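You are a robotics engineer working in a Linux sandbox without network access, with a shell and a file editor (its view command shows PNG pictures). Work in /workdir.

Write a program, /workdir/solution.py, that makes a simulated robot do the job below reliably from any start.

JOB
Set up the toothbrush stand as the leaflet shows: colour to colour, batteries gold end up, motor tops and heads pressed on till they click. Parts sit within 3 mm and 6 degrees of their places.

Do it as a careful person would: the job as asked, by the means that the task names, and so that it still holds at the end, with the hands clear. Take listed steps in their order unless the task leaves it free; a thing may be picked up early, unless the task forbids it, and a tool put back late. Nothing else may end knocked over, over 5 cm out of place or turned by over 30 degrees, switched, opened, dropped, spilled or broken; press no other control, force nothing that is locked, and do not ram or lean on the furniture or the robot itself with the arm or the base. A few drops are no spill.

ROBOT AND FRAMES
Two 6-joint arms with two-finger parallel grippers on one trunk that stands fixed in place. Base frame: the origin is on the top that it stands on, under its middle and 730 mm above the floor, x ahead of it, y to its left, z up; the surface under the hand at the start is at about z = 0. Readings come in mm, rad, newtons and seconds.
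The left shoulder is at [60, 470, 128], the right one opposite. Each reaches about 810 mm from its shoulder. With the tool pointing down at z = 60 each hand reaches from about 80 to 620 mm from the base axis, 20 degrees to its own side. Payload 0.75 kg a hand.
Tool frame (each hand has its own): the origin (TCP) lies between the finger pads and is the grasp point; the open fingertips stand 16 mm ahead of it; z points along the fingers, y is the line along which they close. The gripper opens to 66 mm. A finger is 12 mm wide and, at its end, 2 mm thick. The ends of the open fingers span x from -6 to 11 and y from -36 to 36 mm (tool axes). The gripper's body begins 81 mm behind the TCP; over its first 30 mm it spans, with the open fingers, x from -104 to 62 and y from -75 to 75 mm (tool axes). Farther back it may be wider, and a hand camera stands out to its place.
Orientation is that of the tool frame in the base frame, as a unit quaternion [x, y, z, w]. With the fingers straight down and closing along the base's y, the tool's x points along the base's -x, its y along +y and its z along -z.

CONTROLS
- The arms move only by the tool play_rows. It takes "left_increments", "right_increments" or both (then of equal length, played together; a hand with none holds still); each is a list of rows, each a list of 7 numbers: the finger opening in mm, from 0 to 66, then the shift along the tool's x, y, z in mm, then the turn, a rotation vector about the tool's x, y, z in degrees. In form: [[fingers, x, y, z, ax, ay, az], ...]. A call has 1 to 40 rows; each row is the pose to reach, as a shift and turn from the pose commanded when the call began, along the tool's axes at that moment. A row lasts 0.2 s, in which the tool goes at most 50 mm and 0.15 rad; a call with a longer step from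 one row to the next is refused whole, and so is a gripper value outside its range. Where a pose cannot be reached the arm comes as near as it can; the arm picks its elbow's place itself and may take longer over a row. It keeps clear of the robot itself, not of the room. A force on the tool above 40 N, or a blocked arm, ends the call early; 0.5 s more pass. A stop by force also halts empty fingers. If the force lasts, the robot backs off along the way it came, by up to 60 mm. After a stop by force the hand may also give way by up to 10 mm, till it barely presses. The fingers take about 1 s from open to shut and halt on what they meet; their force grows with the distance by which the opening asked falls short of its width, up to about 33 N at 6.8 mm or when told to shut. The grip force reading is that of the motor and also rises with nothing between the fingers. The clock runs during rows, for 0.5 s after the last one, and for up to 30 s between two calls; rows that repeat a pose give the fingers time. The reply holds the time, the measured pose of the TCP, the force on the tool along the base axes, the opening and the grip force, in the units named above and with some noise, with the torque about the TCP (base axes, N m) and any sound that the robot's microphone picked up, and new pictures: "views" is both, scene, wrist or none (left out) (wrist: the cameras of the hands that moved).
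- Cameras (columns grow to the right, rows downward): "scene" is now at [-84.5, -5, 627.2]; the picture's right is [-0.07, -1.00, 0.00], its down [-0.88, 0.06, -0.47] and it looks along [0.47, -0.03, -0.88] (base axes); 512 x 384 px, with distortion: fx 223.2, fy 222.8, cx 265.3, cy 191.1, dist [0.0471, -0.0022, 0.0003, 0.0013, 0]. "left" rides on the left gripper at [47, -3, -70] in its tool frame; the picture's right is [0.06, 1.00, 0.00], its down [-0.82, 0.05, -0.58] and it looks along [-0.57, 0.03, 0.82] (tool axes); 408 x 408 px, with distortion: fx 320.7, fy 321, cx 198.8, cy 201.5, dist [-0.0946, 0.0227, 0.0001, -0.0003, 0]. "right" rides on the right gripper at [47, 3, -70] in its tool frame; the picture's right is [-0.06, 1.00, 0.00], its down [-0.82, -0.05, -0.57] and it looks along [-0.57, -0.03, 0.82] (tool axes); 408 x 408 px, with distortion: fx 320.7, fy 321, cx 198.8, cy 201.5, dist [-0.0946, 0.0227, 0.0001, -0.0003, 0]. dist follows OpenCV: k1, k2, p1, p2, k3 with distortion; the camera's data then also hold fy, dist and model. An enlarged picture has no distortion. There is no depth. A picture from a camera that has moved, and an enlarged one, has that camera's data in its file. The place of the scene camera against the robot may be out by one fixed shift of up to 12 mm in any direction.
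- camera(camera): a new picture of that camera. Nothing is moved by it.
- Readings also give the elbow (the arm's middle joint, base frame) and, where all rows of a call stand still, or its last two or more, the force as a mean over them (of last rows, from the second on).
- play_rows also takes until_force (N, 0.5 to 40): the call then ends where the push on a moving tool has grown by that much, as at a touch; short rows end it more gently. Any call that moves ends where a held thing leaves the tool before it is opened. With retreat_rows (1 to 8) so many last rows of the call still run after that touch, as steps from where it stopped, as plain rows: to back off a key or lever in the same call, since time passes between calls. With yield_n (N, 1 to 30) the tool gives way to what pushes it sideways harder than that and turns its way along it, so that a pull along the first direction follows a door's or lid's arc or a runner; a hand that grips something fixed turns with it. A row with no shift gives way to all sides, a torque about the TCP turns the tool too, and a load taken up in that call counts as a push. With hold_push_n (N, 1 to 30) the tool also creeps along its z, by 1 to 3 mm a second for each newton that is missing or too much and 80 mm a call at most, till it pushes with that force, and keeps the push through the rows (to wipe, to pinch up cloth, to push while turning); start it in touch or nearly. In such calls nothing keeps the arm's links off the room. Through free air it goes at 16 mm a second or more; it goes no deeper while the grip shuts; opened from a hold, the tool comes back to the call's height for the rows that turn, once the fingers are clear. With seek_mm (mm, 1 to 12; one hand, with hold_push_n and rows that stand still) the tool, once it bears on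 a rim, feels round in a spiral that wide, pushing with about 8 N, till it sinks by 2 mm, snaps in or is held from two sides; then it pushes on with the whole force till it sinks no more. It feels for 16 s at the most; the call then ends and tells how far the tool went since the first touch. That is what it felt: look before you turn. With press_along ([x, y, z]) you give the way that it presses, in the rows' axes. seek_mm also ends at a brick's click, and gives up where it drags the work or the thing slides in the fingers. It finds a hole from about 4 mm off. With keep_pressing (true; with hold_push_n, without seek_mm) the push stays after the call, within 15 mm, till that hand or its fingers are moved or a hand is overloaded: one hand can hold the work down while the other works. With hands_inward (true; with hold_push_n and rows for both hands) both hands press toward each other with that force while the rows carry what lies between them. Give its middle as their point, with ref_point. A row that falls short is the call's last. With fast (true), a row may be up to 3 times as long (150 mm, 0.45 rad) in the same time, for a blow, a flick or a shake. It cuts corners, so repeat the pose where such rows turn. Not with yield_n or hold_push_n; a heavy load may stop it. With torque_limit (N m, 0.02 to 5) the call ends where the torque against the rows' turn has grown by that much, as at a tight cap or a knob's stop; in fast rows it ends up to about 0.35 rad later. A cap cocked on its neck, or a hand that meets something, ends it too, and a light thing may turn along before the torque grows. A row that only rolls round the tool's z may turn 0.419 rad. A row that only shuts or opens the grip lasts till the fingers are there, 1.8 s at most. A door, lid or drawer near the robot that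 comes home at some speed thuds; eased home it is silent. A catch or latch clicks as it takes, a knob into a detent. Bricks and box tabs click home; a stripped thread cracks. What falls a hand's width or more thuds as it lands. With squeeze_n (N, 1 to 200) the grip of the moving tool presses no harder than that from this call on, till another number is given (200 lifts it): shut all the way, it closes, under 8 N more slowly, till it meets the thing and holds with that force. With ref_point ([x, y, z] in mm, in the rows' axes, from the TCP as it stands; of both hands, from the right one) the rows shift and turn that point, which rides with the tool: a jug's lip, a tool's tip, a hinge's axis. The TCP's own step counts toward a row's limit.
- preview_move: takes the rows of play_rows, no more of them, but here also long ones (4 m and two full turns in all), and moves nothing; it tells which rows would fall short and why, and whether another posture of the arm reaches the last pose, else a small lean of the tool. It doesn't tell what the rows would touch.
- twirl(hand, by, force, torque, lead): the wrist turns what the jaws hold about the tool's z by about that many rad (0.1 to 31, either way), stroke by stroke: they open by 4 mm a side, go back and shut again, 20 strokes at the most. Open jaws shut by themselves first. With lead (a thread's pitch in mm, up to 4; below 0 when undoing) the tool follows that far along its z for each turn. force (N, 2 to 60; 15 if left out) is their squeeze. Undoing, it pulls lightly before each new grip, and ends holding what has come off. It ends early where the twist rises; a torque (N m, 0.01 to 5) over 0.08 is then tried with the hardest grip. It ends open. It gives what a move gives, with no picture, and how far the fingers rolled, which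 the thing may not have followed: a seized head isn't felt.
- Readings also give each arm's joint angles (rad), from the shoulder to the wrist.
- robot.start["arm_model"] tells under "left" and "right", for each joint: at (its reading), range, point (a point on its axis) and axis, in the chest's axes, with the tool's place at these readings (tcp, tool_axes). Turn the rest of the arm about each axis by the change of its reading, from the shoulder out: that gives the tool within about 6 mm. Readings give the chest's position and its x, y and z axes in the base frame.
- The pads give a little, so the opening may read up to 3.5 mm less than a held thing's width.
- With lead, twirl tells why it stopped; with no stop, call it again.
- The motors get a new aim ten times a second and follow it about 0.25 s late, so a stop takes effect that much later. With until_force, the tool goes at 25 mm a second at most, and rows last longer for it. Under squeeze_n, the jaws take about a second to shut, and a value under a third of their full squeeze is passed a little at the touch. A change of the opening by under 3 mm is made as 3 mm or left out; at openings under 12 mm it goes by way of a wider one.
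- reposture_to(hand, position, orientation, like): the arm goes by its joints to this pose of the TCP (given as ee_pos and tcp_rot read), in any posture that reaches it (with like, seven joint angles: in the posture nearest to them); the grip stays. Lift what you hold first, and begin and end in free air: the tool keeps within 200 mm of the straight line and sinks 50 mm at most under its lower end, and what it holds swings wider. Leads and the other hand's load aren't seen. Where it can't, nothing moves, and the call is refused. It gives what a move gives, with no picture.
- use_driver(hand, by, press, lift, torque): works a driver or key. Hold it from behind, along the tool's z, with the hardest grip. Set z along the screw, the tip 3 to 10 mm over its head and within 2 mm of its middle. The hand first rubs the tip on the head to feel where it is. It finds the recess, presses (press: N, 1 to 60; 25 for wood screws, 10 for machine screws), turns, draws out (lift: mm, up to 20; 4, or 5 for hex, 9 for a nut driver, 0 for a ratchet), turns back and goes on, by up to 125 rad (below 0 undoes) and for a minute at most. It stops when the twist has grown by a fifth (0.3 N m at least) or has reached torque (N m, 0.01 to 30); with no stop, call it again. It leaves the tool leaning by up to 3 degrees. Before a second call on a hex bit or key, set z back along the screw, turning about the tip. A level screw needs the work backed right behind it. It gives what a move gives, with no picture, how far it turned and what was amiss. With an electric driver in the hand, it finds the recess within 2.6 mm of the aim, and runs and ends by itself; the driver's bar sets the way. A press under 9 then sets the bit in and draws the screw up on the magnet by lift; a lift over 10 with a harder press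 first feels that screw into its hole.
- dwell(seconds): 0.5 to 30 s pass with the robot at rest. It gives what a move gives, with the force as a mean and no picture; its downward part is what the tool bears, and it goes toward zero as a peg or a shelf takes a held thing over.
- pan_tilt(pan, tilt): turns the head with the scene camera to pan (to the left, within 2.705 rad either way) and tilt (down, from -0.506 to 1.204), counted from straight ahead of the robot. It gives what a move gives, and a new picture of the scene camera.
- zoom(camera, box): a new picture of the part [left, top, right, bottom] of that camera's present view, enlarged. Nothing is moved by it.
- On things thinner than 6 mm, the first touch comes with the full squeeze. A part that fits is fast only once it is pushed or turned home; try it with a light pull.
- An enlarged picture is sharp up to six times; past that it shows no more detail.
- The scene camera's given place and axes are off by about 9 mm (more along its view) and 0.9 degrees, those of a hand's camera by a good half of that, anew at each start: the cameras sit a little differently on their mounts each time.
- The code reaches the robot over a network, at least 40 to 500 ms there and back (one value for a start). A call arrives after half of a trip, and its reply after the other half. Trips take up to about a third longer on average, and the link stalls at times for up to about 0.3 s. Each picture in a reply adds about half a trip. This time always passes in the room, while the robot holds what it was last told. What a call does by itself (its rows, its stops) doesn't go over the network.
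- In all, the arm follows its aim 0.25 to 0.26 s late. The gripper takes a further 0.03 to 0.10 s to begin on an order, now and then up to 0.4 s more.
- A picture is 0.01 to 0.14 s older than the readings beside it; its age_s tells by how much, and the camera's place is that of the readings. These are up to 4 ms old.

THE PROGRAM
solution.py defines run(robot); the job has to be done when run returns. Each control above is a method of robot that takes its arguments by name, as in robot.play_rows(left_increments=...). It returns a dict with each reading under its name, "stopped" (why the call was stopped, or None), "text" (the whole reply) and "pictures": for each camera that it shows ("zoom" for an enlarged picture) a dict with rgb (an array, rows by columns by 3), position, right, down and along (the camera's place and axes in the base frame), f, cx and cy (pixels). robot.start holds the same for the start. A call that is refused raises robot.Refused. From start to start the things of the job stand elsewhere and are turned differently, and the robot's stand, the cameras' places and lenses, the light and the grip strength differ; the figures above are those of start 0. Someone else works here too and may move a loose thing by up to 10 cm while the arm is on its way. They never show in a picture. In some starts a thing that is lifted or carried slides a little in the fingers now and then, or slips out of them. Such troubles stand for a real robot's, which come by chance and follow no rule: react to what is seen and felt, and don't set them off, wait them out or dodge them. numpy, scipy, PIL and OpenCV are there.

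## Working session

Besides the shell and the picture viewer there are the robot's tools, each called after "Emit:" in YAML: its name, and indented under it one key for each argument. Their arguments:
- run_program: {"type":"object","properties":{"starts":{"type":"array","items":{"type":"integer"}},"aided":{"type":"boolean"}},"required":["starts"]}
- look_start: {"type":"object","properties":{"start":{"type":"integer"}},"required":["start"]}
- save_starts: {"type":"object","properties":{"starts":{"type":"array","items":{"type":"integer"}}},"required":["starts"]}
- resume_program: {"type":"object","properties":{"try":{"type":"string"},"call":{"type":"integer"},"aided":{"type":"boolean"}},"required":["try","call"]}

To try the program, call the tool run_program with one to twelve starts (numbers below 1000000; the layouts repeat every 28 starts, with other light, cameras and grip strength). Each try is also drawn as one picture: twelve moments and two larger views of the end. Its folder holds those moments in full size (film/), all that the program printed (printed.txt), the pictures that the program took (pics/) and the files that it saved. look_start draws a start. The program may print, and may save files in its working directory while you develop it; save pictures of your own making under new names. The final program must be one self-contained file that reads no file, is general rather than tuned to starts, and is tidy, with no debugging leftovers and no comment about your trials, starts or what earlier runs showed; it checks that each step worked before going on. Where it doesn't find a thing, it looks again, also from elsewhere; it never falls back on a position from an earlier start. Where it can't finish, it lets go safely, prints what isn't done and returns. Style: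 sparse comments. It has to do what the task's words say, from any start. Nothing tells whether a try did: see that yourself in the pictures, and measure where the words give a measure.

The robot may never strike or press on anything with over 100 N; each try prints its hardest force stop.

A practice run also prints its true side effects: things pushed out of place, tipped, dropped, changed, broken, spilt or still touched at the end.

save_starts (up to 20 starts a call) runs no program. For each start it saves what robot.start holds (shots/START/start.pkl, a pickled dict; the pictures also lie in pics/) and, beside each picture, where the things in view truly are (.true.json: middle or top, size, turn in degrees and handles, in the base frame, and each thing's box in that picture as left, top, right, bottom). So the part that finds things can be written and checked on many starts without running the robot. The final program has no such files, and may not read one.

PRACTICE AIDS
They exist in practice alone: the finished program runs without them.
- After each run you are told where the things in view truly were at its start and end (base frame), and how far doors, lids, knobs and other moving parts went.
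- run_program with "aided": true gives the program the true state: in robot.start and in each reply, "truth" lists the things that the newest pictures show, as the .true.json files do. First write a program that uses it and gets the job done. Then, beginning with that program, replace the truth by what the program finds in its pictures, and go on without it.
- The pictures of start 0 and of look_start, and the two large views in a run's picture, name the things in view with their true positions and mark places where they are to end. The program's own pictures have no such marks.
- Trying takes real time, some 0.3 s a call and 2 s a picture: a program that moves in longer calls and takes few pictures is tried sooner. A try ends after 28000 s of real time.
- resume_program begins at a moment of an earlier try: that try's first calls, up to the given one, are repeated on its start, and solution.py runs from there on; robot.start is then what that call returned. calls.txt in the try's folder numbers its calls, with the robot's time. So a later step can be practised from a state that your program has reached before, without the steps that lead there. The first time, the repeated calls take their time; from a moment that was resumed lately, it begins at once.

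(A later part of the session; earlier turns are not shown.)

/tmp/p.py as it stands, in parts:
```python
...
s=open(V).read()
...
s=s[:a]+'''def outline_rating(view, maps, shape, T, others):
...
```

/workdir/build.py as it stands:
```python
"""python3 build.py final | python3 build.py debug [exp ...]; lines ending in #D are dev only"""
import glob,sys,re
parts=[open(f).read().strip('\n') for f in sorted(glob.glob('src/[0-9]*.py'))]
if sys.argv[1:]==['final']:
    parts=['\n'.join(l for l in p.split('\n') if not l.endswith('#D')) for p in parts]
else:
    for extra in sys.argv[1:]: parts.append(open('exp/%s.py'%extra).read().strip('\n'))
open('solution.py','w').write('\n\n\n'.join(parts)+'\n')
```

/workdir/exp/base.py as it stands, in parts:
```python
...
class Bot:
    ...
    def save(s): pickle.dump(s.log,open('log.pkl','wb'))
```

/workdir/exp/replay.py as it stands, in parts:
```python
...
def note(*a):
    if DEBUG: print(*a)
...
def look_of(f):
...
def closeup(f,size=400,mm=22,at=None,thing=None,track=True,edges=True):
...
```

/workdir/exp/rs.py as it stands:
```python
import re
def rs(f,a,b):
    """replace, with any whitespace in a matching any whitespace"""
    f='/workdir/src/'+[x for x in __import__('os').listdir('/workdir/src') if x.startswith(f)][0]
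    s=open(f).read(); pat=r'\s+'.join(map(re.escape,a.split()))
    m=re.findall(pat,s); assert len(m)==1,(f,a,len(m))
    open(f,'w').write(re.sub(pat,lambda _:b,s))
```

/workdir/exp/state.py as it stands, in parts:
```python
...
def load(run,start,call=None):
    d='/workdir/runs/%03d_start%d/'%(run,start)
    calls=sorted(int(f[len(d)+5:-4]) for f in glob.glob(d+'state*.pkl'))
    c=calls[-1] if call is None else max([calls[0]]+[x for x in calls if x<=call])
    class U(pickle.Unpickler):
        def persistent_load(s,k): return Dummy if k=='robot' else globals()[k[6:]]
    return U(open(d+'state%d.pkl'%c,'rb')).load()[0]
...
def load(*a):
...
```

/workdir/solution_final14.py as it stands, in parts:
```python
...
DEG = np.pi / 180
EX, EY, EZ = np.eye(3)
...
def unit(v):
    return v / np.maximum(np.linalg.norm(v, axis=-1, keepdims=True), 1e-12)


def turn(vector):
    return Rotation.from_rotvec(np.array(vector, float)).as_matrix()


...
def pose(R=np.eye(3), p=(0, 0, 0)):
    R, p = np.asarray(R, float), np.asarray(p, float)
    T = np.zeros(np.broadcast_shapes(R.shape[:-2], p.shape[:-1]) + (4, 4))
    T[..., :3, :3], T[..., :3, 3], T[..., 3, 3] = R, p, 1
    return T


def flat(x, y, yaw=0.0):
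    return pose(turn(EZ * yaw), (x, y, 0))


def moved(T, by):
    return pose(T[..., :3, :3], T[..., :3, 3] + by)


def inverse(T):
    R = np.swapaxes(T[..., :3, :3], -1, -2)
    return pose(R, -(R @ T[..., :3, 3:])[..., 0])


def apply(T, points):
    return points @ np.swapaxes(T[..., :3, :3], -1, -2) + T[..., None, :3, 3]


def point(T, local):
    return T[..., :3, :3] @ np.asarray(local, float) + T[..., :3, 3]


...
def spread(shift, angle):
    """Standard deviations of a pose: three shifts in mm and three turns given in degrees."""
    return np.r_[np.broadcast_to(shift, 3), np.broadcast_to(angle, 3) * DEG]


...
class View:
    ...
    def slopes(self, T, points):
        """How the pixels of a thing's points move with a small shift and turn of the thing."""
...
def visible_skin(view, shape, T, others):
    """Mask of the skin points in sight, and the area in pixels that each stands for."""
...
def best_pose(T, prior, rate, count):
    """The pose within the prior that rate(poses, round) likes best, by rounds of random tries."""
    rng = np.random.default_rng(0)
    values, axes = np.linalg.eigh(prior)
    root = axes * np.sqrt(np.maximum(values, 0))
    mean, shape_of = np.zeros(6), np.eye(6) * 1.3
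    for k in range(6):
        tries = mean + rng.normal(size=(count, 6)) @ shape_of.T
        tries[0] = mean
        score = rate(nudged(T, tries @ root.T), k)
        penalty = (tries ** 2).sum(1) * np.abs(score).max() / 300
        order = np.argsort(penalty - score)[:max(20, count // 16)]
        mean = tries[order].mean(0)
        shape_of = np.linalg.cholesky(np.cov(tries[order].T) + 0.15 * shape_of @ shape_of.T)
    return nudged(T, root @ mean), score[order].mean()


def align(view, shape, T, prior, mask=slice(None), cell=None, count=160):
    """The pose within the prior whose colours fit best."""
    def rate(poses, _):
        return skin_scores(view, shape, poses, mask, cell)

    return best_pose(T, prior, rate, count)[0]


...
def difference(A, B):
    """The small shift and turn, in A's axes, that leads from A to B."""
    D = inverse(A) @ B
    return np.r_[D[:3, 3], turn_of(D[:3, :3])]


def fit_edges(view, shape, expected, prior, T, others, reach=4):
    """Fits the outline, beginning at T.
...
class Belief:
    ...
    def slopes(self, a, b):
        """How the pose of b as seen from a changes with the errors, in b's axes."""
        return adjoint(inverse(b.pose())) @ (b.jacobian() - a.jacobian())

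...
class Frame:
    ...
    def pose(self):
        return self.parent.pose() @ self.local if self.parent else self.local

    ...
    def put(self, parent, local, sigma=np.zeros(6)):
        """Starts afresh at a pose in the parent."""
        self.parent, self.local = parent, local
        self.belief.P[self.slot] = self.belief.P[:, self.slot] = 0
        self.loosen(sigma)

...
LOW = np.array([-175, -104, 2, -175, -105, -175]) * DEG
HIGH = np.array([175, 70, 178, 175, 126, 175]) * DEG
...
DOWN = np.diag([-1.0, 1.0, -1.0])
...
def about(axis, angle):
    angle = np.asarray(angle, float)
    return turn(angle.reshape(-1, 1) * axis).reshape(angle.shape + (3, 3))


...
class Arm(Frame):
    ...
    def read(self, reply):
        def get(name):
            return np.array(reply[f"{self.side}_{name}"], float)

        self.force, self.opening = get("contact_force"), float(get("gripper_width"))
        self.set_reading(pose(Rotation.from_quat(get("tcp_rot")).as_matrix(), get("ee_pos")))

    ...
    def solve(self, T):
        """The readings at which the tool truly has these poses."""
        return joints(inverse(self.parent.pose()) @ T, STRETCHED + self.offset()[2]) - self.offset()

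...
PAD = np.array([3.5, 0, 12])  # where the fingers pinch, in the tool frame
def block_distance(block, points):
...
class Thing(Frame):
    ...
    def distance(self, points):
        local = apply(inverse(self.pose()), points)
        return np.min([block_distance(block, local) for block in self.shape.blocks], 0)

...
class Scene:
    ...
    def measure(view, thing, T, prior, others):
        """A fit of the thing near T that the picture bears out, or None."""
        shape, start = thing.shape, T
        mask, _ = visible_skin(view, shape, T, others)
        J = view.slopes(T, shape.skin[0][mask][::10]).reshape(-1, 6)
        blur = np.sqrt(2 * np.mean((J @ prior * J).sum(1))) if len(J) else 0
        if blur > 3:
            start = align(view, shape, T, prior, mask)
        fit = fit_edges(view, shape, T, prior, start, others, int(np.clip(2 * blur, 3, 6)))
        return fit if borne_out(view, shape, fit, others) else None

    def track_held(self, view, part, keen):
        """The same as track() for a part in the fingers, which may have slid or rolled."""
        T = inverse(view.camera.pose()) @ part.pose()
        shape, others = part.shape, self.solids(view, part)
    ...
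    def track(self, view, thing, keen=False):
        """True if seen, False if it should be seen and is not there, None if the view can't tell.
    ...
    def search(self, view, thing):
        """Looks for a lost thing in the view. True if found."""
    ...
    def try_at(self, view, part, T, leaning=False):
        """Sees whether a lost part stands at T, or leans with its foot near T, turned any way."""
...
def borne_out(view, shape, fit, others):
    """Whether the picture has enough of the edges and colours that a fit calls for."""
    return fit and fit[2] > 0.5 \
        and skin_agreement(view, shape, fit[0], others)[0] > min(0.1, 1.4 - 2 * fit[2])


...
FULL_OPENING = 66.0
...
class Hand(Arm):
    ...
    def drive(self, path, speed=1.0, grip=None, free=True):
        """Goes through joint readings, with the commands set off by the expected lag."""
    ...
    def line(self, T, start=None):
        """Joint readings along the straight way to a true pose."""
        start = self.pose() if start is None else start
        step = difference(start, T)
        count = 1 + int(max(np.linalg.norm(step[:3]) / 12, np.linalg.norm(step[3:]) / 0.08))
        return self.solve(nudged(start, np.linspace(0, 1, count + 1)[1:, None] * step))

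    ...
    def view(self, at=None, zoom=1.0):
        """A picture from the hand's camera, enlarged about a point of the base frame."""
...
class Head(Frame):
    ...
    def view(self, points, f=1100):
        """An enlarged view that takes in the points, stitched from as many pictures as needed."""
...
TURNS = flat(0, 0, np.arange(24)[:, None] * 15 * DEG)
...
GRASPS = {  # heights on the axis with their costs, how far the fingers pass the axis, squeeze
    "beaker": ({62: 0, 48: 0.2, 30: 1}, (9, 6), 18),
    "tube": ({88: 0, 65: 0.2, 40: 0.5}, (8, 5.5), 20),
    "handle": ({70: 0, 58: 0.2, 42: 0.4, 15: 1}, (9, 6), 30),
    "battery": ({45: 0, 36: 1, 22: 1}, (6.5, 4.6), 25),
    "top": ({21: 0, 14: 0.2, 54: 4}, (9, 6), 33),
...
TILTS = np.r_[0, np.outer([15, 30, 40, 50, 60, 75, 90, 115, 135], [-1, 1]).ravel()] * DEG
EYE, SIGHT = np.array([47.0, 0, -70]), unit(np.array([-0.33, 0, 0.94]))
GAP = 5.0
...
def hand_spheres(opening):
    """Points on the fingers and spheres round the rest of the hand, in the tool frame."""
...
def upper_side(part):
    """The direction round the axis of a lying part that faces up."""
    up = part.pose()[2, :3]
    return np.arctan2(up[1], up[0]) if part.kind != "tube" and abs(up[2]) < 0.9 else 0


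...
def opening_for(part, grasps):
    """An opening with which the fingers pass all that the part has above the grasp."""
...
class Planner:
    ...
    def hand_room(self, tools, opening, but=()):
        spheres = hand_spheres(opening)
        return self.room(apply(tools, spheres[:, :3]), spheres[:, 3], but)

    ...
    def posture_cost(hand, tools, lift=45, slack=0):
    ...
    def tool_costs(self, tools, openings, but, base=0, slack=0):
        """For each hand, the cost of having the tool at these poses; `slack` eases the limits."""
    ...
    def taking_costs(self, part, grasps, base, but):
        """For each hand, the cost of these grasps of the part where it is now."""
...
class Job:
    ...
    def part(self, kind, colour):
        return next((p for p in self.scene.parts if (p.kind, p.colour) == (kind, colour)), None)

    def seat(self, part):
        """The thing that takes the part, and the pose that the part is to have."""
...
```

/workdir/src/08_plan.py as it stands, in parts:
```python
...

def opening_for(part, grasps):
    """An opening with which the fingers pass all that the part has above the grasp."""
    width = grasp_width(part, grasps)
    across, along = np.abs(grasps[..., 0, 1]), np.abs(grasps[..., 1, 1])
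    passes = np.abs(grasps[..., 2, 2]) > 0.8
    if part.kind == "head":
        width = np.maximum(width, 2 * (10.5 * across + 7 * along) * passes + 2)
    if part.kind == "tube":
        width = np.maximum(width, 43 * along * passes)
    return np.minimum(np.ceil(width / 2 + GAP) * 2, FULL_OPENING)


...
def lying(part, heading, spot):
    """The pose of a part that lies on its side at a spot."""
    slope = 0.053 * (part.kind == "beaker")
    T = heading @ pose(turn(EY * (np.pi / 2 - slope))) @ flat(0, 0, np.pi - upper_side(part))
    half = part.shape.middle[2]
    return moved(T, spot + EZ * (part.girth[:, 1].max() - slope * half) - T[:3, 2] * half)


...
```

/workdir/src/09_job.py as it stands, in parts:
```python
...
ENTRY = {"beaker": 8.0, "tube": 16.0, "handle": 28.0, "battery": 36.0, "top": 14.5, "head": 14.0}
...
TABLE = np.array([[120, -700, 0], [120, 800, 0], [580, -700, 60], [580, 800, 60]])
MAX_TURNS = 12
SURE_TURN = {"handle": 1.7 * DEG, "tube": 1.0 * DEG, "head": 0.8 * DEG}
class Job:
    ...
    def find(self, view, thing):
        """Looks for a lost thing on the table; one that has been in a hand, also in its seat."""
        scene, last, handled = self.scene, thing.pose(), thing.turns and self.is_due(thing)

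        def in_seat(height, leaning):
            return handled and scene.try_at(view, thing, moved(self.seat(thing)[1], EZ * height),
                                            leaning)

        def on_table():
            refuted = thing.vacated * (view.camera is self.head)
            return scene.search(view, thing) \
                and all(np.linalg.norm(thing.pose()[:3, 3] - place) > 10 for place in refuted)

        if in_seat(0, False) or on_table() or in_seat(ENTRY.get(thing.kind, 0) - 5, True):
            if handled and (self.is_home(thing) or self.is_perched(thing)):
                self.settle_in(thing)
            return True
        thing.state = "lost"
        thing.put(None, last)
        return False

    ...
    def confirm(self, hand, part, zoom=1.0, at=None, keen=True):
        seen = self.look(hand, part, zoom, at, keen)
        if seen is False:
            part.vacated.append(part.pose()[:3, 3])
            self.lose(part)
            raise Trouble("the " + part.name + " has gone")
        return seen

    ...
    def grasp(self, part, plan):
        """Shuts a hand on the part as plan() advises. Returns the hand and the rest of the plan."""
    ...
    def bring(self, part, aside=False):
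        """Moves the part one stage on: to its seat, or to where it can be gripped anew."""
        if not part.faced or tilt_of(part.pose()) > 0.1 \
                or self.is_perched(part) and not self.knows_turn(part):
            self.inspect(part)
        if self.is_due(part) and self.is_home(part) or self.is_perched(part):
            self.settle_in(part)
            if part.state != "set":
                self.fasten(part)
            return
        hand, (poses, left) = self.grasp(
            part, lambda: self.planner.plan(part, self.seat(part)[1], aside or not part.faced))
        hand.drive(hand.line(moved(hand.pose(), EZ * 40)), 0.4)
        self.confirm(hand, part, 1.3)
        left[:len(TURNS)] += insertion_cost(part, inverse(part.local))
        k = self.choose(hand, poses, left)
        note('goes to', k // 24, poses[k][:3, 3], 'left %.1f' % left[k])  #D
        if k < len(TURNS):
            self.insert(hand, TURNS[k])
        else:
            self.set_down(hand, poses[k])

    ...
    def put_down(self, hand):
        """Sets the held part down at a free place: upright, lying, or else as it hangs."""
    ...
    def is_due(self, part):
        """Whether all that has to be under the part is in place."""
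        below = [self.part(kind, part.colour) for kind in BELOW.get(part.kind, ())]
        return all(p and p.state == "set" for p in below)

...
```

```bash
cd /workdir; python3 - <<'E'
exec(open('exp/rs.py').read())
rs('08','''def grasp_table(part):
    """Tool poses in the part's frame, by variant and azimuth, with their costs."""
    heights, bites, _ = GRASPS[part.kind]
    tools, costs = [], []
    for (height, cost), tilt, bite in itertools.product(heights.items(), TILTS, bites):
        depth = min((bite - 5 * abs(np.cos(tilt))) / max(abs(np.sin(tilt)), 0.01), bites[0])
        if bite == bites[0] or abs(tilt) > 35 * DEG:
            R = turn(EY * tilt) @ DOWN
            tools.append(pose(R, EZ * height - R @ [3.5, 0, 16 - max(depth, 0)]))
            costs.append(cost + 0.7 * (bite != bites[0]))
    tools = TURNS @ flat(0, 0, upper_side(part)) @ np.array(tools)[:, None]
    costs = np.array(costs)[:, None] + np.zeros(len(TURNS))
    across = np.abs(tools[..., 0, 1])
    tips = point(tools, PAD)[..., 2]
    sights = unit(np.array([point(tools, EYE - EZ * back) - part.spot for back in (0, 45)]))
    costs += 0.6 * np.maximum(17 - np.arccos(np.abs(sights[..., 2]).max(0)) / DEG, 0)''',
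'''def grasp_poses(part, height, tilt, bite):
    """Tool poses in the part's frame; the fingertips pass its axis by `bite` at that height."""
    depth = (bite - 5 * np.abs(np.cos(tilt))) / np.maximum(np.abs(np.sin(tilt)), 0.01)
    tips = pose(p=[-3.5, 0, -16] + EZ * depth.clip(0, GRASPS[part.kind][1][0])[:, None])
    return pose(about(EY, tilt) @ DOWN, EZ * height[:, None]) @ tips


def grasp_costs(part, tools):
    """How badly these grasps suit the part itself."""
    across = np.abs(tools[..., 0, 1])
    tips = point(tools, PAD)[..., 2]
    sights = unit(np.array([point(tools, EYE - EZ * back) - part.spot for back in (0, 45)]))
    costs = 0.6 * np.maximum(17 - np.arccos(np.abs(sights[..., 2]).max(0)) / DEG, 0)''')
rs('08','''costs[np.minimum(across, np.abs(tools[..., 1, 1])) > 0.1 + 0.3 * (tips < 45)] = np.inf''',
'''aslant = np.minimum(across, np.abs(tools[..., 1, 1]))
        costs[aslant > 0.1 + 0.3 * (tips < 45) + 0.4 * (tips < 30)] = np.inf''')
rs('08','''costs[at] += np.where((gaps - spheres[:, 3]).min(1) < -0.5, np.inf, 0)
    return tools, costs''','''costs[at] += np.where((gaps - spheres[:, 3]).min(1) < -0.5, np.inf, 0)
    return costs


def grasp_table(part):
    """The usual grasps of the part, by variant and azimuth, with their costs."""
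    heights, bites, _ = GRASPS[part.kind]
    *variants, costs = np.array([
        (height, tilt, bite, cost + 0.7 * (bite != bites[0]))
        for (height, cost), tilt, bite in itertools.product(heights.items(), TILTS, bites)
        if bite == bites[0] or abs(tilt) > 35 * DEG]).T
    tools = TURNS @ flat(0, 0, upper_side(part)) @ grasp_poses(part, *variants)[:, None]
    return tools, costs[:, None] + grasp_costs(part, tools)


def odd_grasps(part):
    """Random grasps from above, also off centre or askew, so that the part yields as they shut."""
    heights, (deep, shallow), _ = GRASPS[part.kind]
    top = max(height for height, cost in heights.items() if cost < 2)
    height, tilt, bite, azimuth, skew, aside = np.random.default_rng(0).uniform(
        (7, -2.4, shallow - 1, 0, -1, -3), (top, 2.4, deep, 2 * np.pi, 1, 3), (50000, 6)).T
    tools = flat(0, 0, upper_side(part) + azimuth[:, None]) @ grasp_poses(part, height, tilt, bite)
    up, skew = part.pose()[2, :3], 0.7 * skew * np.abs(skew)
    costs = np.abs(height - part.shape.middle[2]) / 30 + (deep - bite) ** 2 / 6 \\
        + 5 * np.abs(skew) + np.abs(aside) / 3
    at = np.flatnonzero((tools[:, :3, 2] @ up < -0.3) & (np.abs(tools[:, :3, 1] @ up) < 0.6))[:8000]
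    tools, costs = tools[at], costs[at] + grasp_costs(part, tools[at])
    pads = pose(p=point(tools, PAD))
    swing = pads @ pose(about(up, skew[at])) @ inverse(pads)
    return swing @ tools @ pose(p=EY * aside[at, None]), costs''')
rs('08','''passes = np.abs(grasps[..., 2, 2]) > 0.8
    if part.kind == "head":''','''passes = np.abs(grasps[..., 2, 2]) > 0.8
    skew = np.arcsin(np.abs(grasps[..., 2, 1]).clip(0, 0.8))
    if part.kind == "head":''')
rs('08','''return np.minimum(np.ceil(width / 2 + GAP) * 2, FULL_OPENING)''',
'''width = width / np.cos(skew) + 25 * np.maximum(np.tan(skew) - 0.05, 0)
    return np.minimum(np.ceil(width / 2 + GAP - 1e-6) * 2, FULL_OPENING)''')
rs('08','''def taking_costs(self, part, grasps, base, but):''','''def taking_costs(self, part, grasps, base, but, slack=0):''')
rs('08','''costs = self.tool_costs(tools, opening_for(part, grasps), but, base) + base

        def apart(T):
            return np.linalg.norm(tools[..., :3, :3] - T[:3, :3], axis=(2, 3))''','''costs = self.tool_costs(tools, opening_for(part, grasps), but, base, slack) + base

        def apart(T):
            return np.linalg.norm(tools[..., :3, :3] - T[:3, :3], axis=(-2, -1))''')
rs('08','''costs[:, at] += np.where(room > 1.5 - slack,
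                                         12 / np.maximum(room, 1) ** 1.5, np.inf)''','''cramp = 12 / np.maximum(room, 1) ** 1.5 + 2 * np.maximum(1 - room, 0)
                costs[:, at] += np.where(room > 1.5 - slack, cramp, np.inf)''')
rs('08','''def plan(self, part, goal, aside=False, ignore=()):''','''def plan_freeing(self, part):
        """The best grasp for just getting a hemmed-in part out, in the form that plan() gives."""
        grasps, base = odd_grasps(part)
        costs = self.taking_costs(part, grasps, base, [part], 1)
        k, n = np.unravel_index(costs.argmin(), costs.shape)
        return costs.min(), self.scene.arms[k], grasps[n], None

    def plan(self, part, goal, aside=False, ignore=()):''')
E
cat > /tmp/t2.py <<'E'
exec(open('exp/state.py').read())
import time
def show(job,p,r,tag):
    c,h,g,_=r
    if not np.isfinite(c): print(tag,'inf'); return
    T=p.pose()@g
    print(tag,'cost %.1f'%c,h.side,'h %.0f tilt %.0f skew %.0f closeZ %.0f zdir %s open %d room %.1f tipz %.1f'%(point(g,PAD)[2],np.arctan2(g[2,0],-g[2,2])/DEG,np.arcsin(g[2,1])/DEG,np.arcsin(T[2,1])/DEG,T[:3,2].round(2),opening_for(p,g),job.planner.hand_room(T,opening_for(p,g),[p]),point(T,(3.5,0,16))[2]),'own %.1f'%job.planner.hand_room(T,opening_for(p,g)),'q',(h.solve(T)/DEG).round())
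if __name__=='__main__':
  for run,start,kind,cs in ((49,22,'battery',(260,279,317,469)),(49,48,'tube',(59,78,126,198,293))):
    for c in cs:
        job=load(run,start,c)
        p=[x for x in job.scene.parts if x.kind==kind and x.state=='loose'][0]
        print(start,c,point(p.pose(),p.shape.middle).round(1),p.pose()[:3,2].round(2))
        t0=time.time(); show(job,p,job.planner.plan(p,job.seat(p)[1]),'  plan'); t1=time.time()
        show(job,p,job.planner.plan_freeing(p),'  free'); print('  %.1f %.1f s'%(t1-t0,time.time()-t1))
E
python3 /tmp/t2.py
```

```text
22 260 [199.3 469.   10.3] [-0.05  1.    0.06]
  plan cost 14.0 left h 45 tilt -75 skew 0 closeZ 30 zdir [-0.47 -0.23 -0.85] open 24 room 2.3 tipz 8.5 own 2.3 q [ 15.   0. 142.  -3.  67. -84.]
  free cost 3.8 left h 25 tilt 128 skew 17 closeZ -3 zdir [-0.27  0.62 -0.74] open 32 room 3.5 tipz 7.7 own 3.5 q [-36.   5. 145.  25.  68.  15.]
  0.5 0.4 s
22 279 [200.8 471.1   7.3] [-0.04  1.    0.02]
  plan inf
  free cost 5.8 left h 30 tilt 129 skew 17 closeZ -7 zdir [-0.3   0.6  -0.74] open 32 room 2.6 tipz 6.4 own 2.6 q [-33.   5. 145.  25.  67.  20.]
  0.0 0.4 s
22 317 [200.8 471.4   7. ] [-0.04  1.    0.02]
  plan inf
  free cost 6.1 left h 16 tilt 127 skew 24 closeZ -3 zdir [-0.31  0.56 -0.77] open 36 room 2.7 tipz 5.4 own 2.7 q [-33.   4. 143.  22.  67.  14.]
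  0.0 0.4 s
22 469 [201.  471.6   7. ] [-0.04  1.    0.03]
  plan inf
  free cost 6.2 left h 16 tilt 127 skew 24 closeZ -3 zdir [-0.31  0.56 -0.77] open 36 room 2.6 tipz 5.4 own 2.6 q [-33.   4. 143.  22.  67.  14.]
  0.0 0.5 s
48 59 [357.5   4.1  12. ] [ 0.07  0.99 -0.08]
  plan inf
  free cost 4.3 right h 7 tilt 109 skew 9 closeZ 14 zdir [ 0.2   0.24 -0.95] open 46 room 5.5 tipz 10.9 own 5.5 q [ 56.  27.  93.  -1.  41. 140.]
  0.1 0.3 s
48 78 [352.9   4.7  18.8] [ 0.14  0.97 -0.19]
  plan cost 6.9 left h 39 tilt 50 skew 0 closeZ -26 zdir [-0.45 -0.71 -0.55] open 46 room 5.1 tipz 18.3 own 3.5 q [-41.  46.  76. -62.  69.  89.]
  free cost 1.6 right h 44 tilt -119 skew 0 closeZ 13 zdir [-0.16  0.33 -0.93] open 48 room 5.9 tipz 16.0 own 5.6 q [ 51.  38.  73.  25.  60. -37.]
  0.6 0.3 s
48 126 [352.2   5.1  19.5] [ 0.14  0.97 -0.19]
  plan cost 10.0 left h 39 tilt 50 skew 0 closeZ -25 zdir [-0.44 -0.71 -0.55] open 46 room 4.8 tipz 18.9 own 3.5 q [-41.  45.  77. -63.  68.  89.]
  free cost 1.5 right h 44 tilt -119 skew 0 closeZ 13 zdir [-0.15  0.33 -0.93] open 48 room 6.3 tipz 16.6 own 5.6 q [ 51.  38.  73.  24.  61. -36.]
  0.6 0.3 s
48 198 [353.9   5.2  14.7] [ 0.12  0.97 -0.2 ]
  plan cost 15.9 right h 40 tilt -115 skew 0 closeZ 16 zdir [-0.23  0.27 -0.93] open 46 room 5.3 tipz 14.2 own 3.7 q [ 50.  42.  66.  24.  69. -35.]
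  free cost 2.3 right h 17 tilt -109 skew -0 closeZ 20 zdir [-0.31  0.19 -0.93] open 42 room 9.7 tipz 17.3 own 5.8 q [ 49.  43.  63.  23.  78. -35.]
  1.7 0.3 s
48 293 [349.7   4.6  20.8] [ 0.15  0.97 -0.19]
  plan cost 14.8 left h 39 tilt -60 skew 0 closeZ 25 zdir [-0.46 -0.58 -0.67] open 46 room 6.6 tipz 19.4 own 3.5 q [ -43.   45.   71.  -50.   71. -101.]
  free cost 1.6 right h 43 tilt 124 skew -0 closeZ -24 zdir [-0.29  0.45 -0.85] open 46 room 8.4 tipz 18.8 own 2.6 q [ 47.  38.  77.  38.  61. 138.]
  0.6 0.3 s
```

```bash
cd /workdir; cat > /tmp/t3.py <<'E'
__name__='x'
exec(open('/tmp/t2.py').read())
job=load(49,22,317); p=[x for x in job.scene.parts if x.kind=='battery' and x.state=='loose'][0]
G,base=odd_grasps(p); P=job.planner
c=P.taking_costs(p,G,base,[p],1)[0]
print(len(G),np.isfinite(base).sum(),np.isfinite(c).sum(), LOW/DEG, HIGH/DEG)
for n in np.argsort(c)[:14]:
    g=G[n]; T=p.pose()@g; o=opening_for(p,g); s=hand_spheres(o); pts=apply(T,s[:,:3])
    own=min((block_distance(b,pts)-s[:,3]).min() for b in job.scene.own)
    b=(job.scene.boards[0].distance(pts)-s[:,3]).min()
    print('c %.1f base %.1f post %.1f own %.1f board %.1f floor %.1f'%(c[n],base[n],P.posture_cost(job.hands[0],T),own,b,(pts[:,2]-s[:,3]).min()),'h %.0f tilt %.0f skew %.0f'%(point(g,PAD)[2],np.arctan2(g[2,0],-g[2,2])/DEG,np.arcsin(g[2,1])/DEG),T[:3,2].round(2))
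E
python3 /tmp/t3.py
```

```text
8000 8000 127 [-175. -104.    2. -175. -105. -175.] [175.  70. 178. 175. 126. 175.]
c 6.1 base 3.3 post 0.0 own 12.5 board 1.2 floor 1.3 h 16 tilt 127 skew 24 [-0.31  0.56 -0.77]
c 6.3 base 2.8 post 0.1 own 10.5 board 8.2 floor 0.8 h 30 tilt 129 skew 17 [-0.3   0.6  -0.74]
c 6.3 base 3.5 post 0.0 own 8.2 board 6.5 floor 1.3 h 29 tilt 121 skew 27 [-0.25  0.47 -0.85]
c 6.7 base 3.9 post 0.0 own 8.1 board 7.5 floor 2.4 h 28 tilt 119 skew 31 [-0.29  0.42 -0.86]
c 7.1 base 3.7 post 0.1 own 8.5 board 5.3 floor 0.9 h 31 tilt 132 skew 27 [-0.26  0.6  -0.75]
c 7.4 base 1.8 post 0.1 own 9.5 board 6.1 floor 0.2 h 25 tilt 128 skew 17 [-0.25  0.6  -0.76]
c 8.0 base 4.4 post 1.3 own 9.5 board 2.9 floor 1.6 h 16 tilt -52 skew 31 [-0.34 -0.52 -0.78]
c 8.2 base 4.7 post 0.0 own 14.1 board 2.9 floor 0.8 h 19 tilt 126 skew 29 [-0.39  0.52 -0.76]
c 8.3 base 3.7 post 0.0 own 8.6 board 6.6 floor 0.4 h 24 tilt 117 skew 29 [-0.35  0.4  -0.85]
c 8.4 base 4.2 post 0.0 own 6.1 board 1.1 floor 1.0 h 22 tilt 114 skew 38 [-0.23  0.33 -0.91]
c 8.4 base 4.3 post inf own 8.6 board 2.1 floor 2.4 h 19 tilt -126 skew -29 [-0.34  0.52 -0.78]
c 8.4 base 4.8 post 0.0 own 6.8 board 25.5 floor 1.2 h 43 tilt -71 skew 38 [-0.25 -0.25 -0.94]
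c 8.5 base 3.4 post 0.4 own 5.7 board 8.4 floor 0.8 h 23 tilt -57 skew 35 [-0.25 -0.44 -0.86]
c 8.5 base 4.3 post 0.0 own 10.0 board 10.4 floor 0.5 h 32 tilt 116 skew 31 [-0.33  0.39 -0.86]
```

```bash
cd /workdir; python3 - <<'E'
import re
exec(open('exp/rs.py').read())
s=open('src/08_plan.py').read()
a=s.index('def odd_grasps'); b=s.index('def opening_for')
s=s[:a]+'''def odd_grasps(part, shares):
    """Grasps from rows of six numbers, 0 to 1. They may be askew: the part yields as they shut."""
    heights, (deep, shallow), _ = GRASPS[part.kind]
    top = max(height for height, cost in heights.items() if cost < 2)
    low, high = np.array([(7, -2.4, shallow - 1, -3.3, -0.7, -3), (top, 2.4, deep, 3.3, 0.7, 3)])
    height, tilt, bite, azimuth, skew, aside = (low + (high - low) * shares).T
    tools = flat(0, 0, upper_side(part) + azimuth[:, None]) @ grasp_poses(part, height, tilt, bite)
    up, pads = part.pose()[2, :3], pose(p=point(tools, PAD))
    at = (tools[:, :3, 2] @ up < -0.3) & (np.abs(tools[:, :3, 1] @ up) < 0.6)
    costs = np.where(at, np.abs(height - part.shape.middle[2]) / 30 + (deep - bite) ** 2 / 6
                     + 3 * np.abs(skew) + np.abs(aside) / 3, np.inf)
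    costs[at] += grasp_costs(part, tools[at])
    return pads @ pose(about(up, skew)) @ inverse(pads) @ tools @ pose(p=EY * aside[:, None]), costs


'''+s[b:]
open('src/08_plan.py','w').write(s)
rs('08','''grasps, base = odd_grasps(part)
        costs = self.taking_costs(part, grasps, base, [part], 1)
        k, n =''','''rng = np.random.default_rng(0)
        shares = rng.random((30000, 6))
        for width in (0.08, 0.04, 0.02, 0):
            grasps, base = odd_grasps(part, shares)
            costs = self.taking_costs(part, grasps, base, [part], 1)
            best = shares[np.argsort(costs.min(0))[:40]]
            noise = rng.normal(size=(1600, 6)) * [2, 0.5, 3, 0.3, 1.5, 3] * width
            shares = np.vstack([best, best.repeat(40, 0) + noise]).clip(0, 1)
        k, n =''')
E
python3 /tmp/t2.py
cat > /tmp/t4.py <<'E'
__name__='x'
exec(open('/tmp/t2.py').read())
job=load(49,48,59); sc=job.scene
B=sc.boards[0].pose(); S=sc.stand.pose()
for p in sc.parts:
    if p.state=='loose': p.state='lost'
for kind in ('battery','head','top','handle','tube'):
    p=[x for x in sc.parts if x.kind==kind][0]; p.state='loose'
    r=p.girth[:,1].max()
    for tag,F,at,hd in (('board far',B,(110+r+.5,0,0),90),('board near',B,(-110-r-.5,-60,0),90),('board side',B,(30,110+r+.5,0),0),('plate far',S,(62.5+r+.5,-30,0),90),('plate near',S,(-62.5-r-.5,0,0),90),('plate side',S,(0,-110-r-.5,0),0)):
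        F=F.copy(); F[2,3]=0
        p.put(None,F@lying(p,flat(0,0,hd*DEG),np.array(at,float)))
        print(kind,tag,point(p.pose(),p.shape.middle).round())
        show(job,p,job.planner.plan(p,job.seat(p)[1]),'  plan')
        show(job,p,job.planner.plan_freeing(p),'  free')
    p.state='lost'
E
python3 /tmp/t4.py | cut -c1-125
```

```text
22 260 [199.3 469.   10.3] [-0.05  1.    0.06]
  plan cost 14.0 left h 45 tilt -75 skew 0 closeZ 30 zdir [-0.47 -0.23 -0.85] open 24 room 2.3 tipz 8.5 own 2.3 q [ 15.   0. 142.  -3.  67. -84.]
  free cost 2.8 left h 22 tilt 127 skew 11 closeZ -9 zdir [-0.29  0.61 -0.73] open 30 room 4.0 tipz 8.5 own 4.0 q [-36.   6. 144.  24.  69.  24.]
  0.5 0.5 s
22 279 [200.8 471.1   7.3] [-0.04  1.    0.02]
  plan inf
  free cost 3.7 left h 22 tilt 131 skew 18 closeZ -2 zdir [-0.26  0.63 -0.73] open 32 room 3.2 tipz 5.7 own 3.2 q [-37.   5. 144.  26.  67.  14.]
  0.0 0.5 s
22 317 [200.8 471.4   7. ] [-0.04  1.    0.02]
  plan inf
  free cost 3.8 left h 25 tilt 133 skew 20 closeZ -0 zdir [-0.27  0.64 -0.72] open 34 room 3.5 tipz 5.6 own 3.5 q [-36.   6. 144.  26.  68.  11.]
  0.0 0.5 s
22 469 [201.  471.6   7. ] [-0.04  1.    0.03]
  plan inf
  free cost 3.7 left h 19 tilt 129 skew 17 closeZ 0 zdir [-0.21  0.61 -0.76] open 32 room 3.2 tipz 4.9 own 3.2 q [-38.   3. 146.  26.  65.  12.]
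  0.0 0.5 s
48 59 [357.5   4.1  12. ] [ 0.07  0.99 -0.08]
  plan inf
  free cost 3.1 right h 8 tilt -102 skew -14 closeZ -1 zdir [-0.01  0.12 -0.99] open 48 room 7.7 tipz 8.9 own 7.0 q [ 54.  35.  77.   7.  62. -49.]
  0.0 0.4 s
48 78 [352.9   4.7  18.8] [ 0.14  0.97 -0.19]
  plan cost 6.9 left h 39 tilt 50 skew 0 closeZ -26 zdir [-0.45 -0.71 -0.55] open 46 room 5.1 tipz 18.3 own 3.5 q [-41.  46.  76. -62.  69.  89.]
  free cost 1.3 right h 44 tilt -120 skew -2 closeZ 19 zdir [-0.25  0.38 -0.89] open 46 room 7.7 tipz 16.0 own 4.0 q [ 48.  39.  72.  32.  63. -41.]
  0.5 0.4 s
48 126 [352.2   5.1  19.5] [ 0.14  0.97 -0.19]
  plan cost 10.0 left h 39 tilt 50 skew 0 closeZ -25 zdir [-0.44 -0.71 -0.55] open 46 room 4.8 tipz 18.9 own 3.5 q [-41.  45.  77. -63.  68.  89.]
  free cost 1.2 right h 42 tilt -117 skew -0 closeZ 19 zdir [-0.25  0.33 -0.91] open 46 room 8.6 tipz 16.6 own 3.9 q [ 49.  41.  68.  28.  67. -37.]
  0.5 0.4 s
48 198 [353.9   5.2  14.7] [ 0.12  0.97 -0.2 ]
  plan cost 15.9 right h 40 tilt -115 skew 0 closeZ 16 zdir [-0.23  0.27 -0.93] open 46 room 5.3 tipz 14.2 own 3.7 q [ 50.  42.  66.  24.  69. -35.]
  free cost 1.9 right h 31 tilt -119 skew -0 closeZ 21 zdir [-0.28  0.35 -0.89] open 44 room 6.2 tipz 14.6 own 6.2 q [ 48.  40.  71.  31.  67. -39.]
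  1.5 0.4 s
48 293 [349.7   4.6  20.8] [ 0.15  0.97 -0.19]
  plan cost 14.8 left h 39 tilt -60 skew 0 closeZ 25 zdir [-0.46 -0.58 -0.67] open 46 room 6.6 tipz 19.4 own 3.5 q [ -43.   45.   71.  -50.   71. -101.]
  free cost 1.3 right h 43 tilt 116 skew -0 closeZ -20 zdir [-0.27  0.31 -0.91] open 46 room 9.3 tipz 17.6 own 3.6 q [ 49.  41.  69.  28.  69. 144.]
  0.5 0.4 s
battery board far [408. 357.   7.]
  plan inf
  free cost 8.0 left h 30 tilt -59 skew -0 closeZ 16 zdir [-0.23 -0.51 -0.83] open 26 room 1.7 tipz 6.7 own 1.7 q [  0.  23. 
battery board near [173. 296.   7.]
  plan inf
  free cost 7.7 left h 32 tilt 122 skew -0 closeZ 17 zdir [ 0.25  0.54 -0.81] open 24 room 1.8 tipz 7.0 own 1.8 q [-78.   9. 
battery board side [320. 474.   7.]
  plan inf
  free cost 7.0 left h 23 tilt -51 skew 2 closeZ -17 zdir [-0.63 -0.2  -0.75] open 26 room 2.0 tipz 7.6 own 2.0 q [  6.  25. 
battery plate far [348.  46.   7.]
  plan inf
  free inf
battery plate near [208.  78.   7.]
  plan inf
  free inf
battery plate side [277. -40.   7.]
  plan inf
  free inf
head board far [407. 357.   5.]
  plan inf
  free cost 13.6 left h 11 tilt 89 skew -3 closeZ -19 zdir [-0.32 -0.02 -0.95] open 22 room 1.3 tipz 4.0 own 1.3 q [-18.  26.
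head board near [173. 296.   5.]
  plan inf
  free cost 12.6 left h 12 tilt 109 skew 2 closeZ 19 zdir [ 0.29  0.34 -0.9 ] open 22 room 1.4 tipz 5.5 own 1.4 q [-79.   4. 
head board side [320. 473.   5.]
  plan inf
  free cost 11.1 left h 12 tilt -83 skew -0 closeZ -19 zdir [-0.13 -0.33 -0.94] open 22 room 1.6 tipz 5.0 own 1.6 q [ 14.   3
head plate far [347.  46.   5.]
  plan inf
  free inf
head plate near [209.  78.   5.]
  plan inf
  free inf
head plate side [277. -40.   5.]
  plan inf
  free inf
top board far [414. 357.  13.]
  plan cost 8.9 left h 21 tilt 50 skew 0 closeZ -15 zdir [-0.2  -0.64 -0.74] open 36 room 3.4 tipz 10.1 own 3.4 q [  1.  24. 
  free cost 3.1 left h 17 tilt -70 skew 0 closeZ 11 zdir [-0.18 -0.35 -0.92] open 38 room 3.7 tipz 7.9 own 3.7 q [ -7.  20. 1
top board near [167. 296.  13.]
  plan cost 15.0 left h 54 tilt -75 skew 0 closeZ 30 zdir [-0.48 -0.26 -0.84] open 18 room 2.3 tipz 9.0 own 2.3 q [-24.  -2. 
  free cost 2.9 left h 21 tilt 96 skew -0 closeZ 11 zdir [ 0.19  0.11 -0.98] open 38 room 3.7 tipz 6.8 own 3.7 q [-72.  -9. 1
top board side [320. 480.  13.]
  plan cost 8.5 left h 21 tilt -50 skew 0 closeZ -15 zdir [-0.64 -0.2  -0.74] open 36 room 3.9 tipz 10.6 own 3.9 q [  7.  25.
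  free cost 2.7 left h 20 tilt -86 skew 0 closeZ -11 zdir [-0.07 -0.2  -0.98] open 38 room 3.5 tipz 6.5 own 3.5 q [ 11.   0. 
top plate far [354.  46.  13.]
  plan inf
  free cost 7.2 left h 18 tilt -67 skew 0 closeZ 25 zdir [-0.39 -0.39 -0.84] open 38 room 2.5 tipz 11.4 own 2.5 q [ -43.   41
top plate near [202.  78.  13.]
  plan cost 17.1 left h 54 tilt 60 skew 0 closeZ 45 zdir [ 0.61 -0.51 -0.61] open 18 room 2.2 tipz 10.4 own 2.2 q [-88.  13. 
  free cost 7.4 left h 21 tilt 85 skew 2 closeZ 24 zdir [ 0.41 -0.08 -0.91] open 38 room 2.5 tipz 9.9 own 2.5 q [-82.  19. 10
top plate side [277. -46.  13.]
  plan cost 16.4 right h 54 tilt -75 skew 0 closeZ 45 zdir [-0.25  0.69 -0.68] open 18 room 2.2 tipz 9.7 own 2.2 q [ 43.  27.
  free cost 7.3 right h 17 tilt -73 skew -2 closeZ 25 zdir [-0.29  0.4  -0.87] open 38 room 2.5 tipz 11.0 own 2.5 q [52. 26. 
handle board far [414. 357.  13.]
  plan cost 8.7 left h 70 tilt 50 skew 0 closeZ -15 zdir [-0.2  -0.64 -0.74] open 36 room 3.5 tipz 10.2 own 3.5 q [  7.  25. 
  free cost 2.9 left h 40 tilt 131 skew 1 closeZ -11 zdir [-0.16  0.65 -0.74] open 38 room 4.2 tipz 9.9 own 4.2 q [-33.  35. 
handle board near [167. 296.  13.]
  plan cost 17.0 left h 70 tilt 115 skew 0 closeZ 15 zdir [ 0.23  0.43 -0.87] open 36 room 3.7 tipz 9.3 own 3.7 q [-77.  -1. 
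  free cost 2.7 left h 39 tilt 128 skew -1 closeZ 11 zdir [ 0.16  0.62 -0.77] open 38 room 3.6 tipz 9.1 own 3.6 q [-77.  13. 
handle board side [320. 480.  13.]
  plan cost 8.4 left h 70 tilt -50 skew 0 closeZ -15 zdir [-0.64 -0.2  -0.74] open 36 room 3.9 tipz 10.5 own 3.9 q [ 7. 30. 9
  free cost 2.5 left h 39 tilt -87 skew 0 closeZ -12 zdir [-0.06 -0.2  -0.98] open 38 room 4.0 tipz 7.0 own 4.0 q [ 11.   1. 
handle plate far [354.  46.  13.]
  plan inf
  free cost 6.8 left h 39 tilt -72 skew -1 closeZ 25 zdir [-0.4  -0.31 -0.86] open 38 room 2.7 tipz 11.3 own 2.7 q [ -44.   4
handle plate near [202.  78.  13.]
  plan inf
  free cost 7.1 left h 43 tilt 84 skew 0 closeZ 24 zdir [ 0.41 -0.11 -0.91] open 38 room 2.5 tipz 10.0 own 2.5 q [-81.  17. 1
handle plate side [277. -46.  13.]
  plan inf
  free cost 6.9 right h 42 tilt -73 skew -3 closeZ 24 zdir [-0.29  0.39 -0.87] open 38 room 2.6 tipz 11.0 own 2.6 q [50. 28. 
tube board far [415. 357.  14.]
  plan cost 7.8 left h 41 tilt 40 skew 0 closeZ -15 zdir [-0.17 -0.76 -0.62] open 46 room 3.6 tipz 12.2 own 3.6 q [  5.  27. 
  free cost 2.1 left h 45 tilt -78 skew -0 closeZ 9 zdir [-0.15 -0.2  -0.97] open 46 room 4.1 tipz 7.5 own 3.6 q [-11.  19. 1
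tube board near [166. 296.  14.]
  plan cost 13.9 left h 65 tilt 75 skew 0 closeZ -0 zdir [-0.   -0.26 -0.97] open 50 room 2.3 tipz 9.8 own 2.3 q [-47. -23. 1
  free cost 2.0 left h 44 tilt 133 skew -1 closeZ 9 zdir [ 0.12  0.69 -0.72] open 46 room 4.8 tipz 10.7 own 3.8 q [-77.  19. 
tube board side [320. 481.  14.]
  plan cost 8.1 left h 41 tilt 40 skew 0 closeZ 15 zdir [-0.77 -0.17 -0.62] open 46 room 4.1 tipz 12.7 own 3.8 q [   6.   29.
  free cost 1.9 left h 43 tilt -89 skew -1 closeZ -10 zdir [-0.02 -0.17 -0.99] open 46 room 4.9 tipz 7.7 own 3.6 q [ 10.  -2.
tube plate far [355.  46.  14.]
  plan inf
  free cost 5.1 left h 42 tilt 66 skew -1 closeZ -20 zdir [-0.33 -0.4  -0.86] open 46 room 3.0 tipz 12.0 own 0.7 q [-45.  39.
tube plate near [201.  78.  14.]
  plan inf
  free cost 6.2 left h 13 tilt 113 skew 2 closeZ 22 zdir [ 0.33  0.39 -0.86] open 42 room 3.3 tipz 12.0 own 3.3 q [-82.  43. 
tube plate side [277. -47.  14.]
  plan inf
  free cost 6.2 right h 39 tilt 71 skew 2 closeZ -20 zdir [-0.32  0.31 -0.89] open 46 room 2.6 tipz 11.5 own 1.7 q [  53.   2
```

```bash
cd /workdir; python3 - <<'E'
exec(open('exp/rs.py').read())
rs('09','''hand, (poses, left) = self.grasp(
            part, lambda: self.planner.plan(part, self.seat(part)[1], aside or not part.faced))
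        hand.drive(hand.line(moved(hand.pose(), EZ * 40)), 0.4)
        self.confirm(hand, part, 1.3)
        left[:len(TURNS)]''','''hemmed_in = False

        def plan():
            nonlocal hemmed_in
            if not hemmed_in:
                usual = self.planner.plan(part, self.seat(part)[1], aside or not part.faced)
                hemmed_in = np.isinf(usual[0])
            if hemmed_in: note('HEMMED IN', part.name)  #D
            return self.planner.plan_freeing(part) if hemmed_in else usual

        hand, onward = self.grasp(part, plan)
        hand.drive(hand.line(moved(hand.pose(), EZ * 40)), 0.4)
        self.confirm(hand, part, 1.3)
        if hemmed_in:
            self.put_down(hand)
            return
        poses, left = onward
        left[:len(TURNS)]''')
rs('09','''def in_seat(height, leaning):
            return handled and scene.try_at(view, thing, moved(self.seat(thing)[1], EZ * height),
                                            leaning)

        def on_table():
            refuted = thing.vacated * (view.camera is self.head)
            return scene.search(view, thing) \\
                and all(np.linalg.norm(thing.pose()[:3, 3] - place) > 10 for place in refuted)

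        if in_seat(0, False) or on_table() or in_seat(ENTRY.get(thing.kind, 0) - 5, True):''','''refuted = thing.vacated * (view.camera is self.head)

        def holds(found):
            return found and all(np.linalg.norm(thing.pose()[:3, 3] - at) > 10 for at in refuted)

        def in_seat(height, leaning):
            return handled and holds(scene.try_at(
                view, thing, moved(self.seat(thing)[1], EZ * height), leaning))

        if in_seat(0, False) or holds(scene.search(view, thing)) \\
                or in_seat(ENTRY.get(thing.kind, 0) - 5, True):''')
rs('09','''thing.turns and self.is_due(thing)

        refuted''','''thing.turns and self.is_due(thing)
        refuted''')
rs('09','MAX_TURNS = 12','MAX_TURNS = 16')
rs('06','''fit = fit_edges(view, shape, T, prior, start, others, int(np.clip(2 * blur, 3, 6)))
        return fit if borne_out(view, shape, fit, others) else None''','''fit = fit_edges(view, shape, T, prior, start, others, int(np.clip(2 * blur, 3, 6)))
        if borne_out(view, shape, fit, others):
            return fit
        if blur > 3:  # glare can lead the colours astray
            fit = fit_edges(view, shape, T, prior, T, others, int(min(2 * blur, 12)))
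        return fit if borne_out(view, shape, fit, others) and fit[2] > 0.8 else None''')
E
grep -n "MAX_TURNS\|\.turns" src/09_job.py; ls exp; cat exp/lib.py
```

```text
13:MAX_TURNS = 16
95:        scene, last, handled = self.scene, thing.pose(), thing.turns and self.is_due(thing)
490:        if abs(stroke) < (6 + head.turns / 2) * DEG:
548:        turns = self.turns_of(part)
560:        note('TWISTED', part.name, np.array(turns) / DEG, np.array(self.turns_of(part)) / DEG)  #D
608:                     and p.turns < MAX_TURNS and self.is_due(p)]
616:            if part.kind in ("handle", "tube") and part.state == "set" and part.turns < MAX_TURNS:
617:                turns = self.turns_of(part)
625:                if p is not but and p.state == "loose" and p.turns < MAX_TURNS]
662:            part.turns += 2
668:            part = min(costs, key=lambda p: (bool(self.in_the_way(p)), costs[p], p.turns))
670:            part.turns += 1
674:                other.turns += 1
678:            parts[0].turns += 1
682:                parts[0].turns += MAX_TURNS // 2
ba1.py
base.py
debug.py
draw.py
e1.py
e10.py
e11.py
e12.py
e13.py
e14.py
e2.py
e3.py
e4.py
e5.py
e6.py
e7.py
e8.py
e9.py
kin.py
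lib.py
ortho.py
plot.py
replay.py
reviews.pkl
rs.py
state.py
sub.py
t_find.py
t_finger.py
t_head.py
t_held.py
t_kp.py
t_plan.py
t_roll.py
t_route.py
t_scan.py
t_shape.py
t_yaw.py
t_yaw2.py
trace.py
vis0.py
yaws.pkl
yaws2.pkl
import glob,time,pickle,json,sys
for _f in sorted(glob.glob('/workdir/src/[0-9]*.py')): exec(compile(open(_f).read(),_f,'exec'))
exec(open('/workdir/exp/plot.py').read())
exec(open('/workdir/exp/draw.py').read())
np.set_printoptions(precision=2,suppress=True,linewidth=170)
```

```bash
cd /workdir; cat > /tmp/t5.py <<'E'
exec(open('exp/state.py').read())
import random,sys
new=Scene.measure
def old(view, thing, T, prior, others):
    shape, start = thing.shape, T
    mask, _ = visible_skin(view, shape, T, others)
    J = view.slopes(T, shape.skin[0][mask][::10]).reshape(-1, 6)
    blur = np.sqrt(2 * np.mean((J @ prior * J).sum(1))) if len(J) else 0
    if blur > 3: start = align(view, shape, T, prior, mask)
    fit = fit_edges(view, shape, T, prior, start, others, int(np.clip(2 * blur, 3, 6)))
    return fit if borne_out(view, shape, fit, others) else None
fs=sorted(glob.glob('runs/04[3-9]_start*/l[0-9]*.pkl')); random.seed(1); random.shuffle(fs); fs=fs[int(sys.argv[1])::2]
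t0=time.time(); n=0
for f in fs:
    if time.time()-t0>270: break
    out=[]
    for m in (old,new):
        Scene.measure=staticmethod(m)
        sc,v,t=look_of(f)
        if t.state in('held','lost'): break
        r=sc.track(v,t,True); out.append((r,t.pose()))
        if r: 
            if m is old and random.random()<0.8: break
    n+=len(out)>0
    if len(out)==2 and (out[0][0]!=out[1][0] or np.abs(out[0][1]-out[1][1]).max()>0.3): print(f,t.name,out[0][0],out[1][0],(difference(out[0][1],out[1][1])/spread(1,1)).round(1))
print(n)
E
export OMP_NUM_THREADS=1 OPENBLAS_NUM_THREADS=1; python3 /tmp/t5.py 0 > /tmp/o0 2>&1 & python3 /tmp/t5.py 1 > /tmp/o1 2>&1; wait; cat /tmp/o0 /tmp/o1
```

```text
runs/049_start22/l016.pkl tube None True [-0.1  1.   1.   0.2 -0.3 -0.1]
runs/049_start22/l185.pkl red head False True [ 2.9  5.8 -2.9  1.1 -0.3  0.3]
runs/043_start85/l048.pkl blue handle None True [10.9  4.3  0.5  3.  -8.1 -0.8]
runs/043_start86/l219.pkl green head None True [ 0.1 -0.2  0.  -0.  -0.1 -0.1]
1374
runs/043_start75/l343.pkl red head None True [ 0.4  0.   0.1 -0.  -0.3  0.1]
runs/043_start84/l214.pkl red head None True [ 3.3  3.6 -0.1  1.2 -0.6  0.2]
runs/043_start85/l242.pkl yellow head None True [-1.4 -0.5  0.7  0.6 -2.1 -1. ]
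runs/043_start85/l049.pkl blue handle None True [10.8  3.7 -0.6  2.9 -8.3 -1.2]
runs/043_start75/l031.pkl red handle None True [ 17.9   5.9  -1.    4.2 -13.    0. ]
runs/043_start87/l179.pkl blue head True True [ 1.   0.1 -2.6 -0.8 -2.2 -1.3]
runs/043_start85/l050.pkl blue handle None True [11.   4.  -0.2  3.  -8.1 -0.8]
runs/049_start49/l221.pkl red head False True [ 2.   2.7 -2.   0.5 -0.1  0.5]
runs/043_start75/l030.pkl red handle None True [ 17.6   5.    0.9   3.7 -13.8  -0.7]
runs/043_start75/l039.pkl red handle None True [ 14.5 -10.4  -0.8  -5.4  -8.6   2.7]
1377
```

```bash
cd /workdir; cat > /tmp/t6.py <<'E'
exec(open('exp/state.py').read())
ims=[closeup('runs/%s.pkl'%f,330,55) for f in ('043_start85/l048','043_start75/l031','043_start75/l039','049_start49/l221','043_start87/l179')]
Image.fromarray(np.hstack(ims)).save('/tmp/a.png')
E
python3 /tmp/t6.py
```

```text
(no output)
```

View /tmp/a.png

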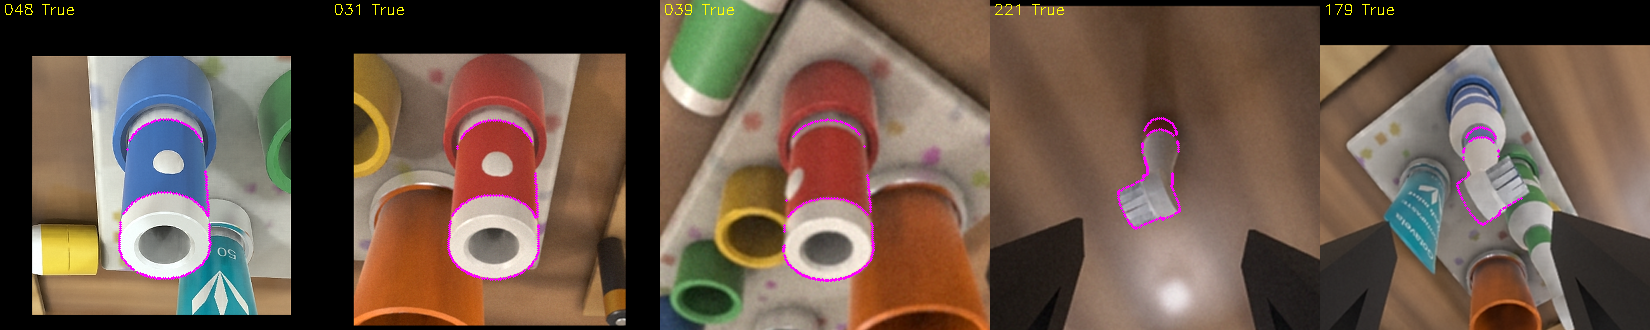

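```bash
cd /workdir; python3 lint.py; python3 build.py debug e8
```

```text
2811 lines; comments 27 ; lengths >100: 0 >110: 0 >120: 0
unused arg rate _
unused arg slopes self
```

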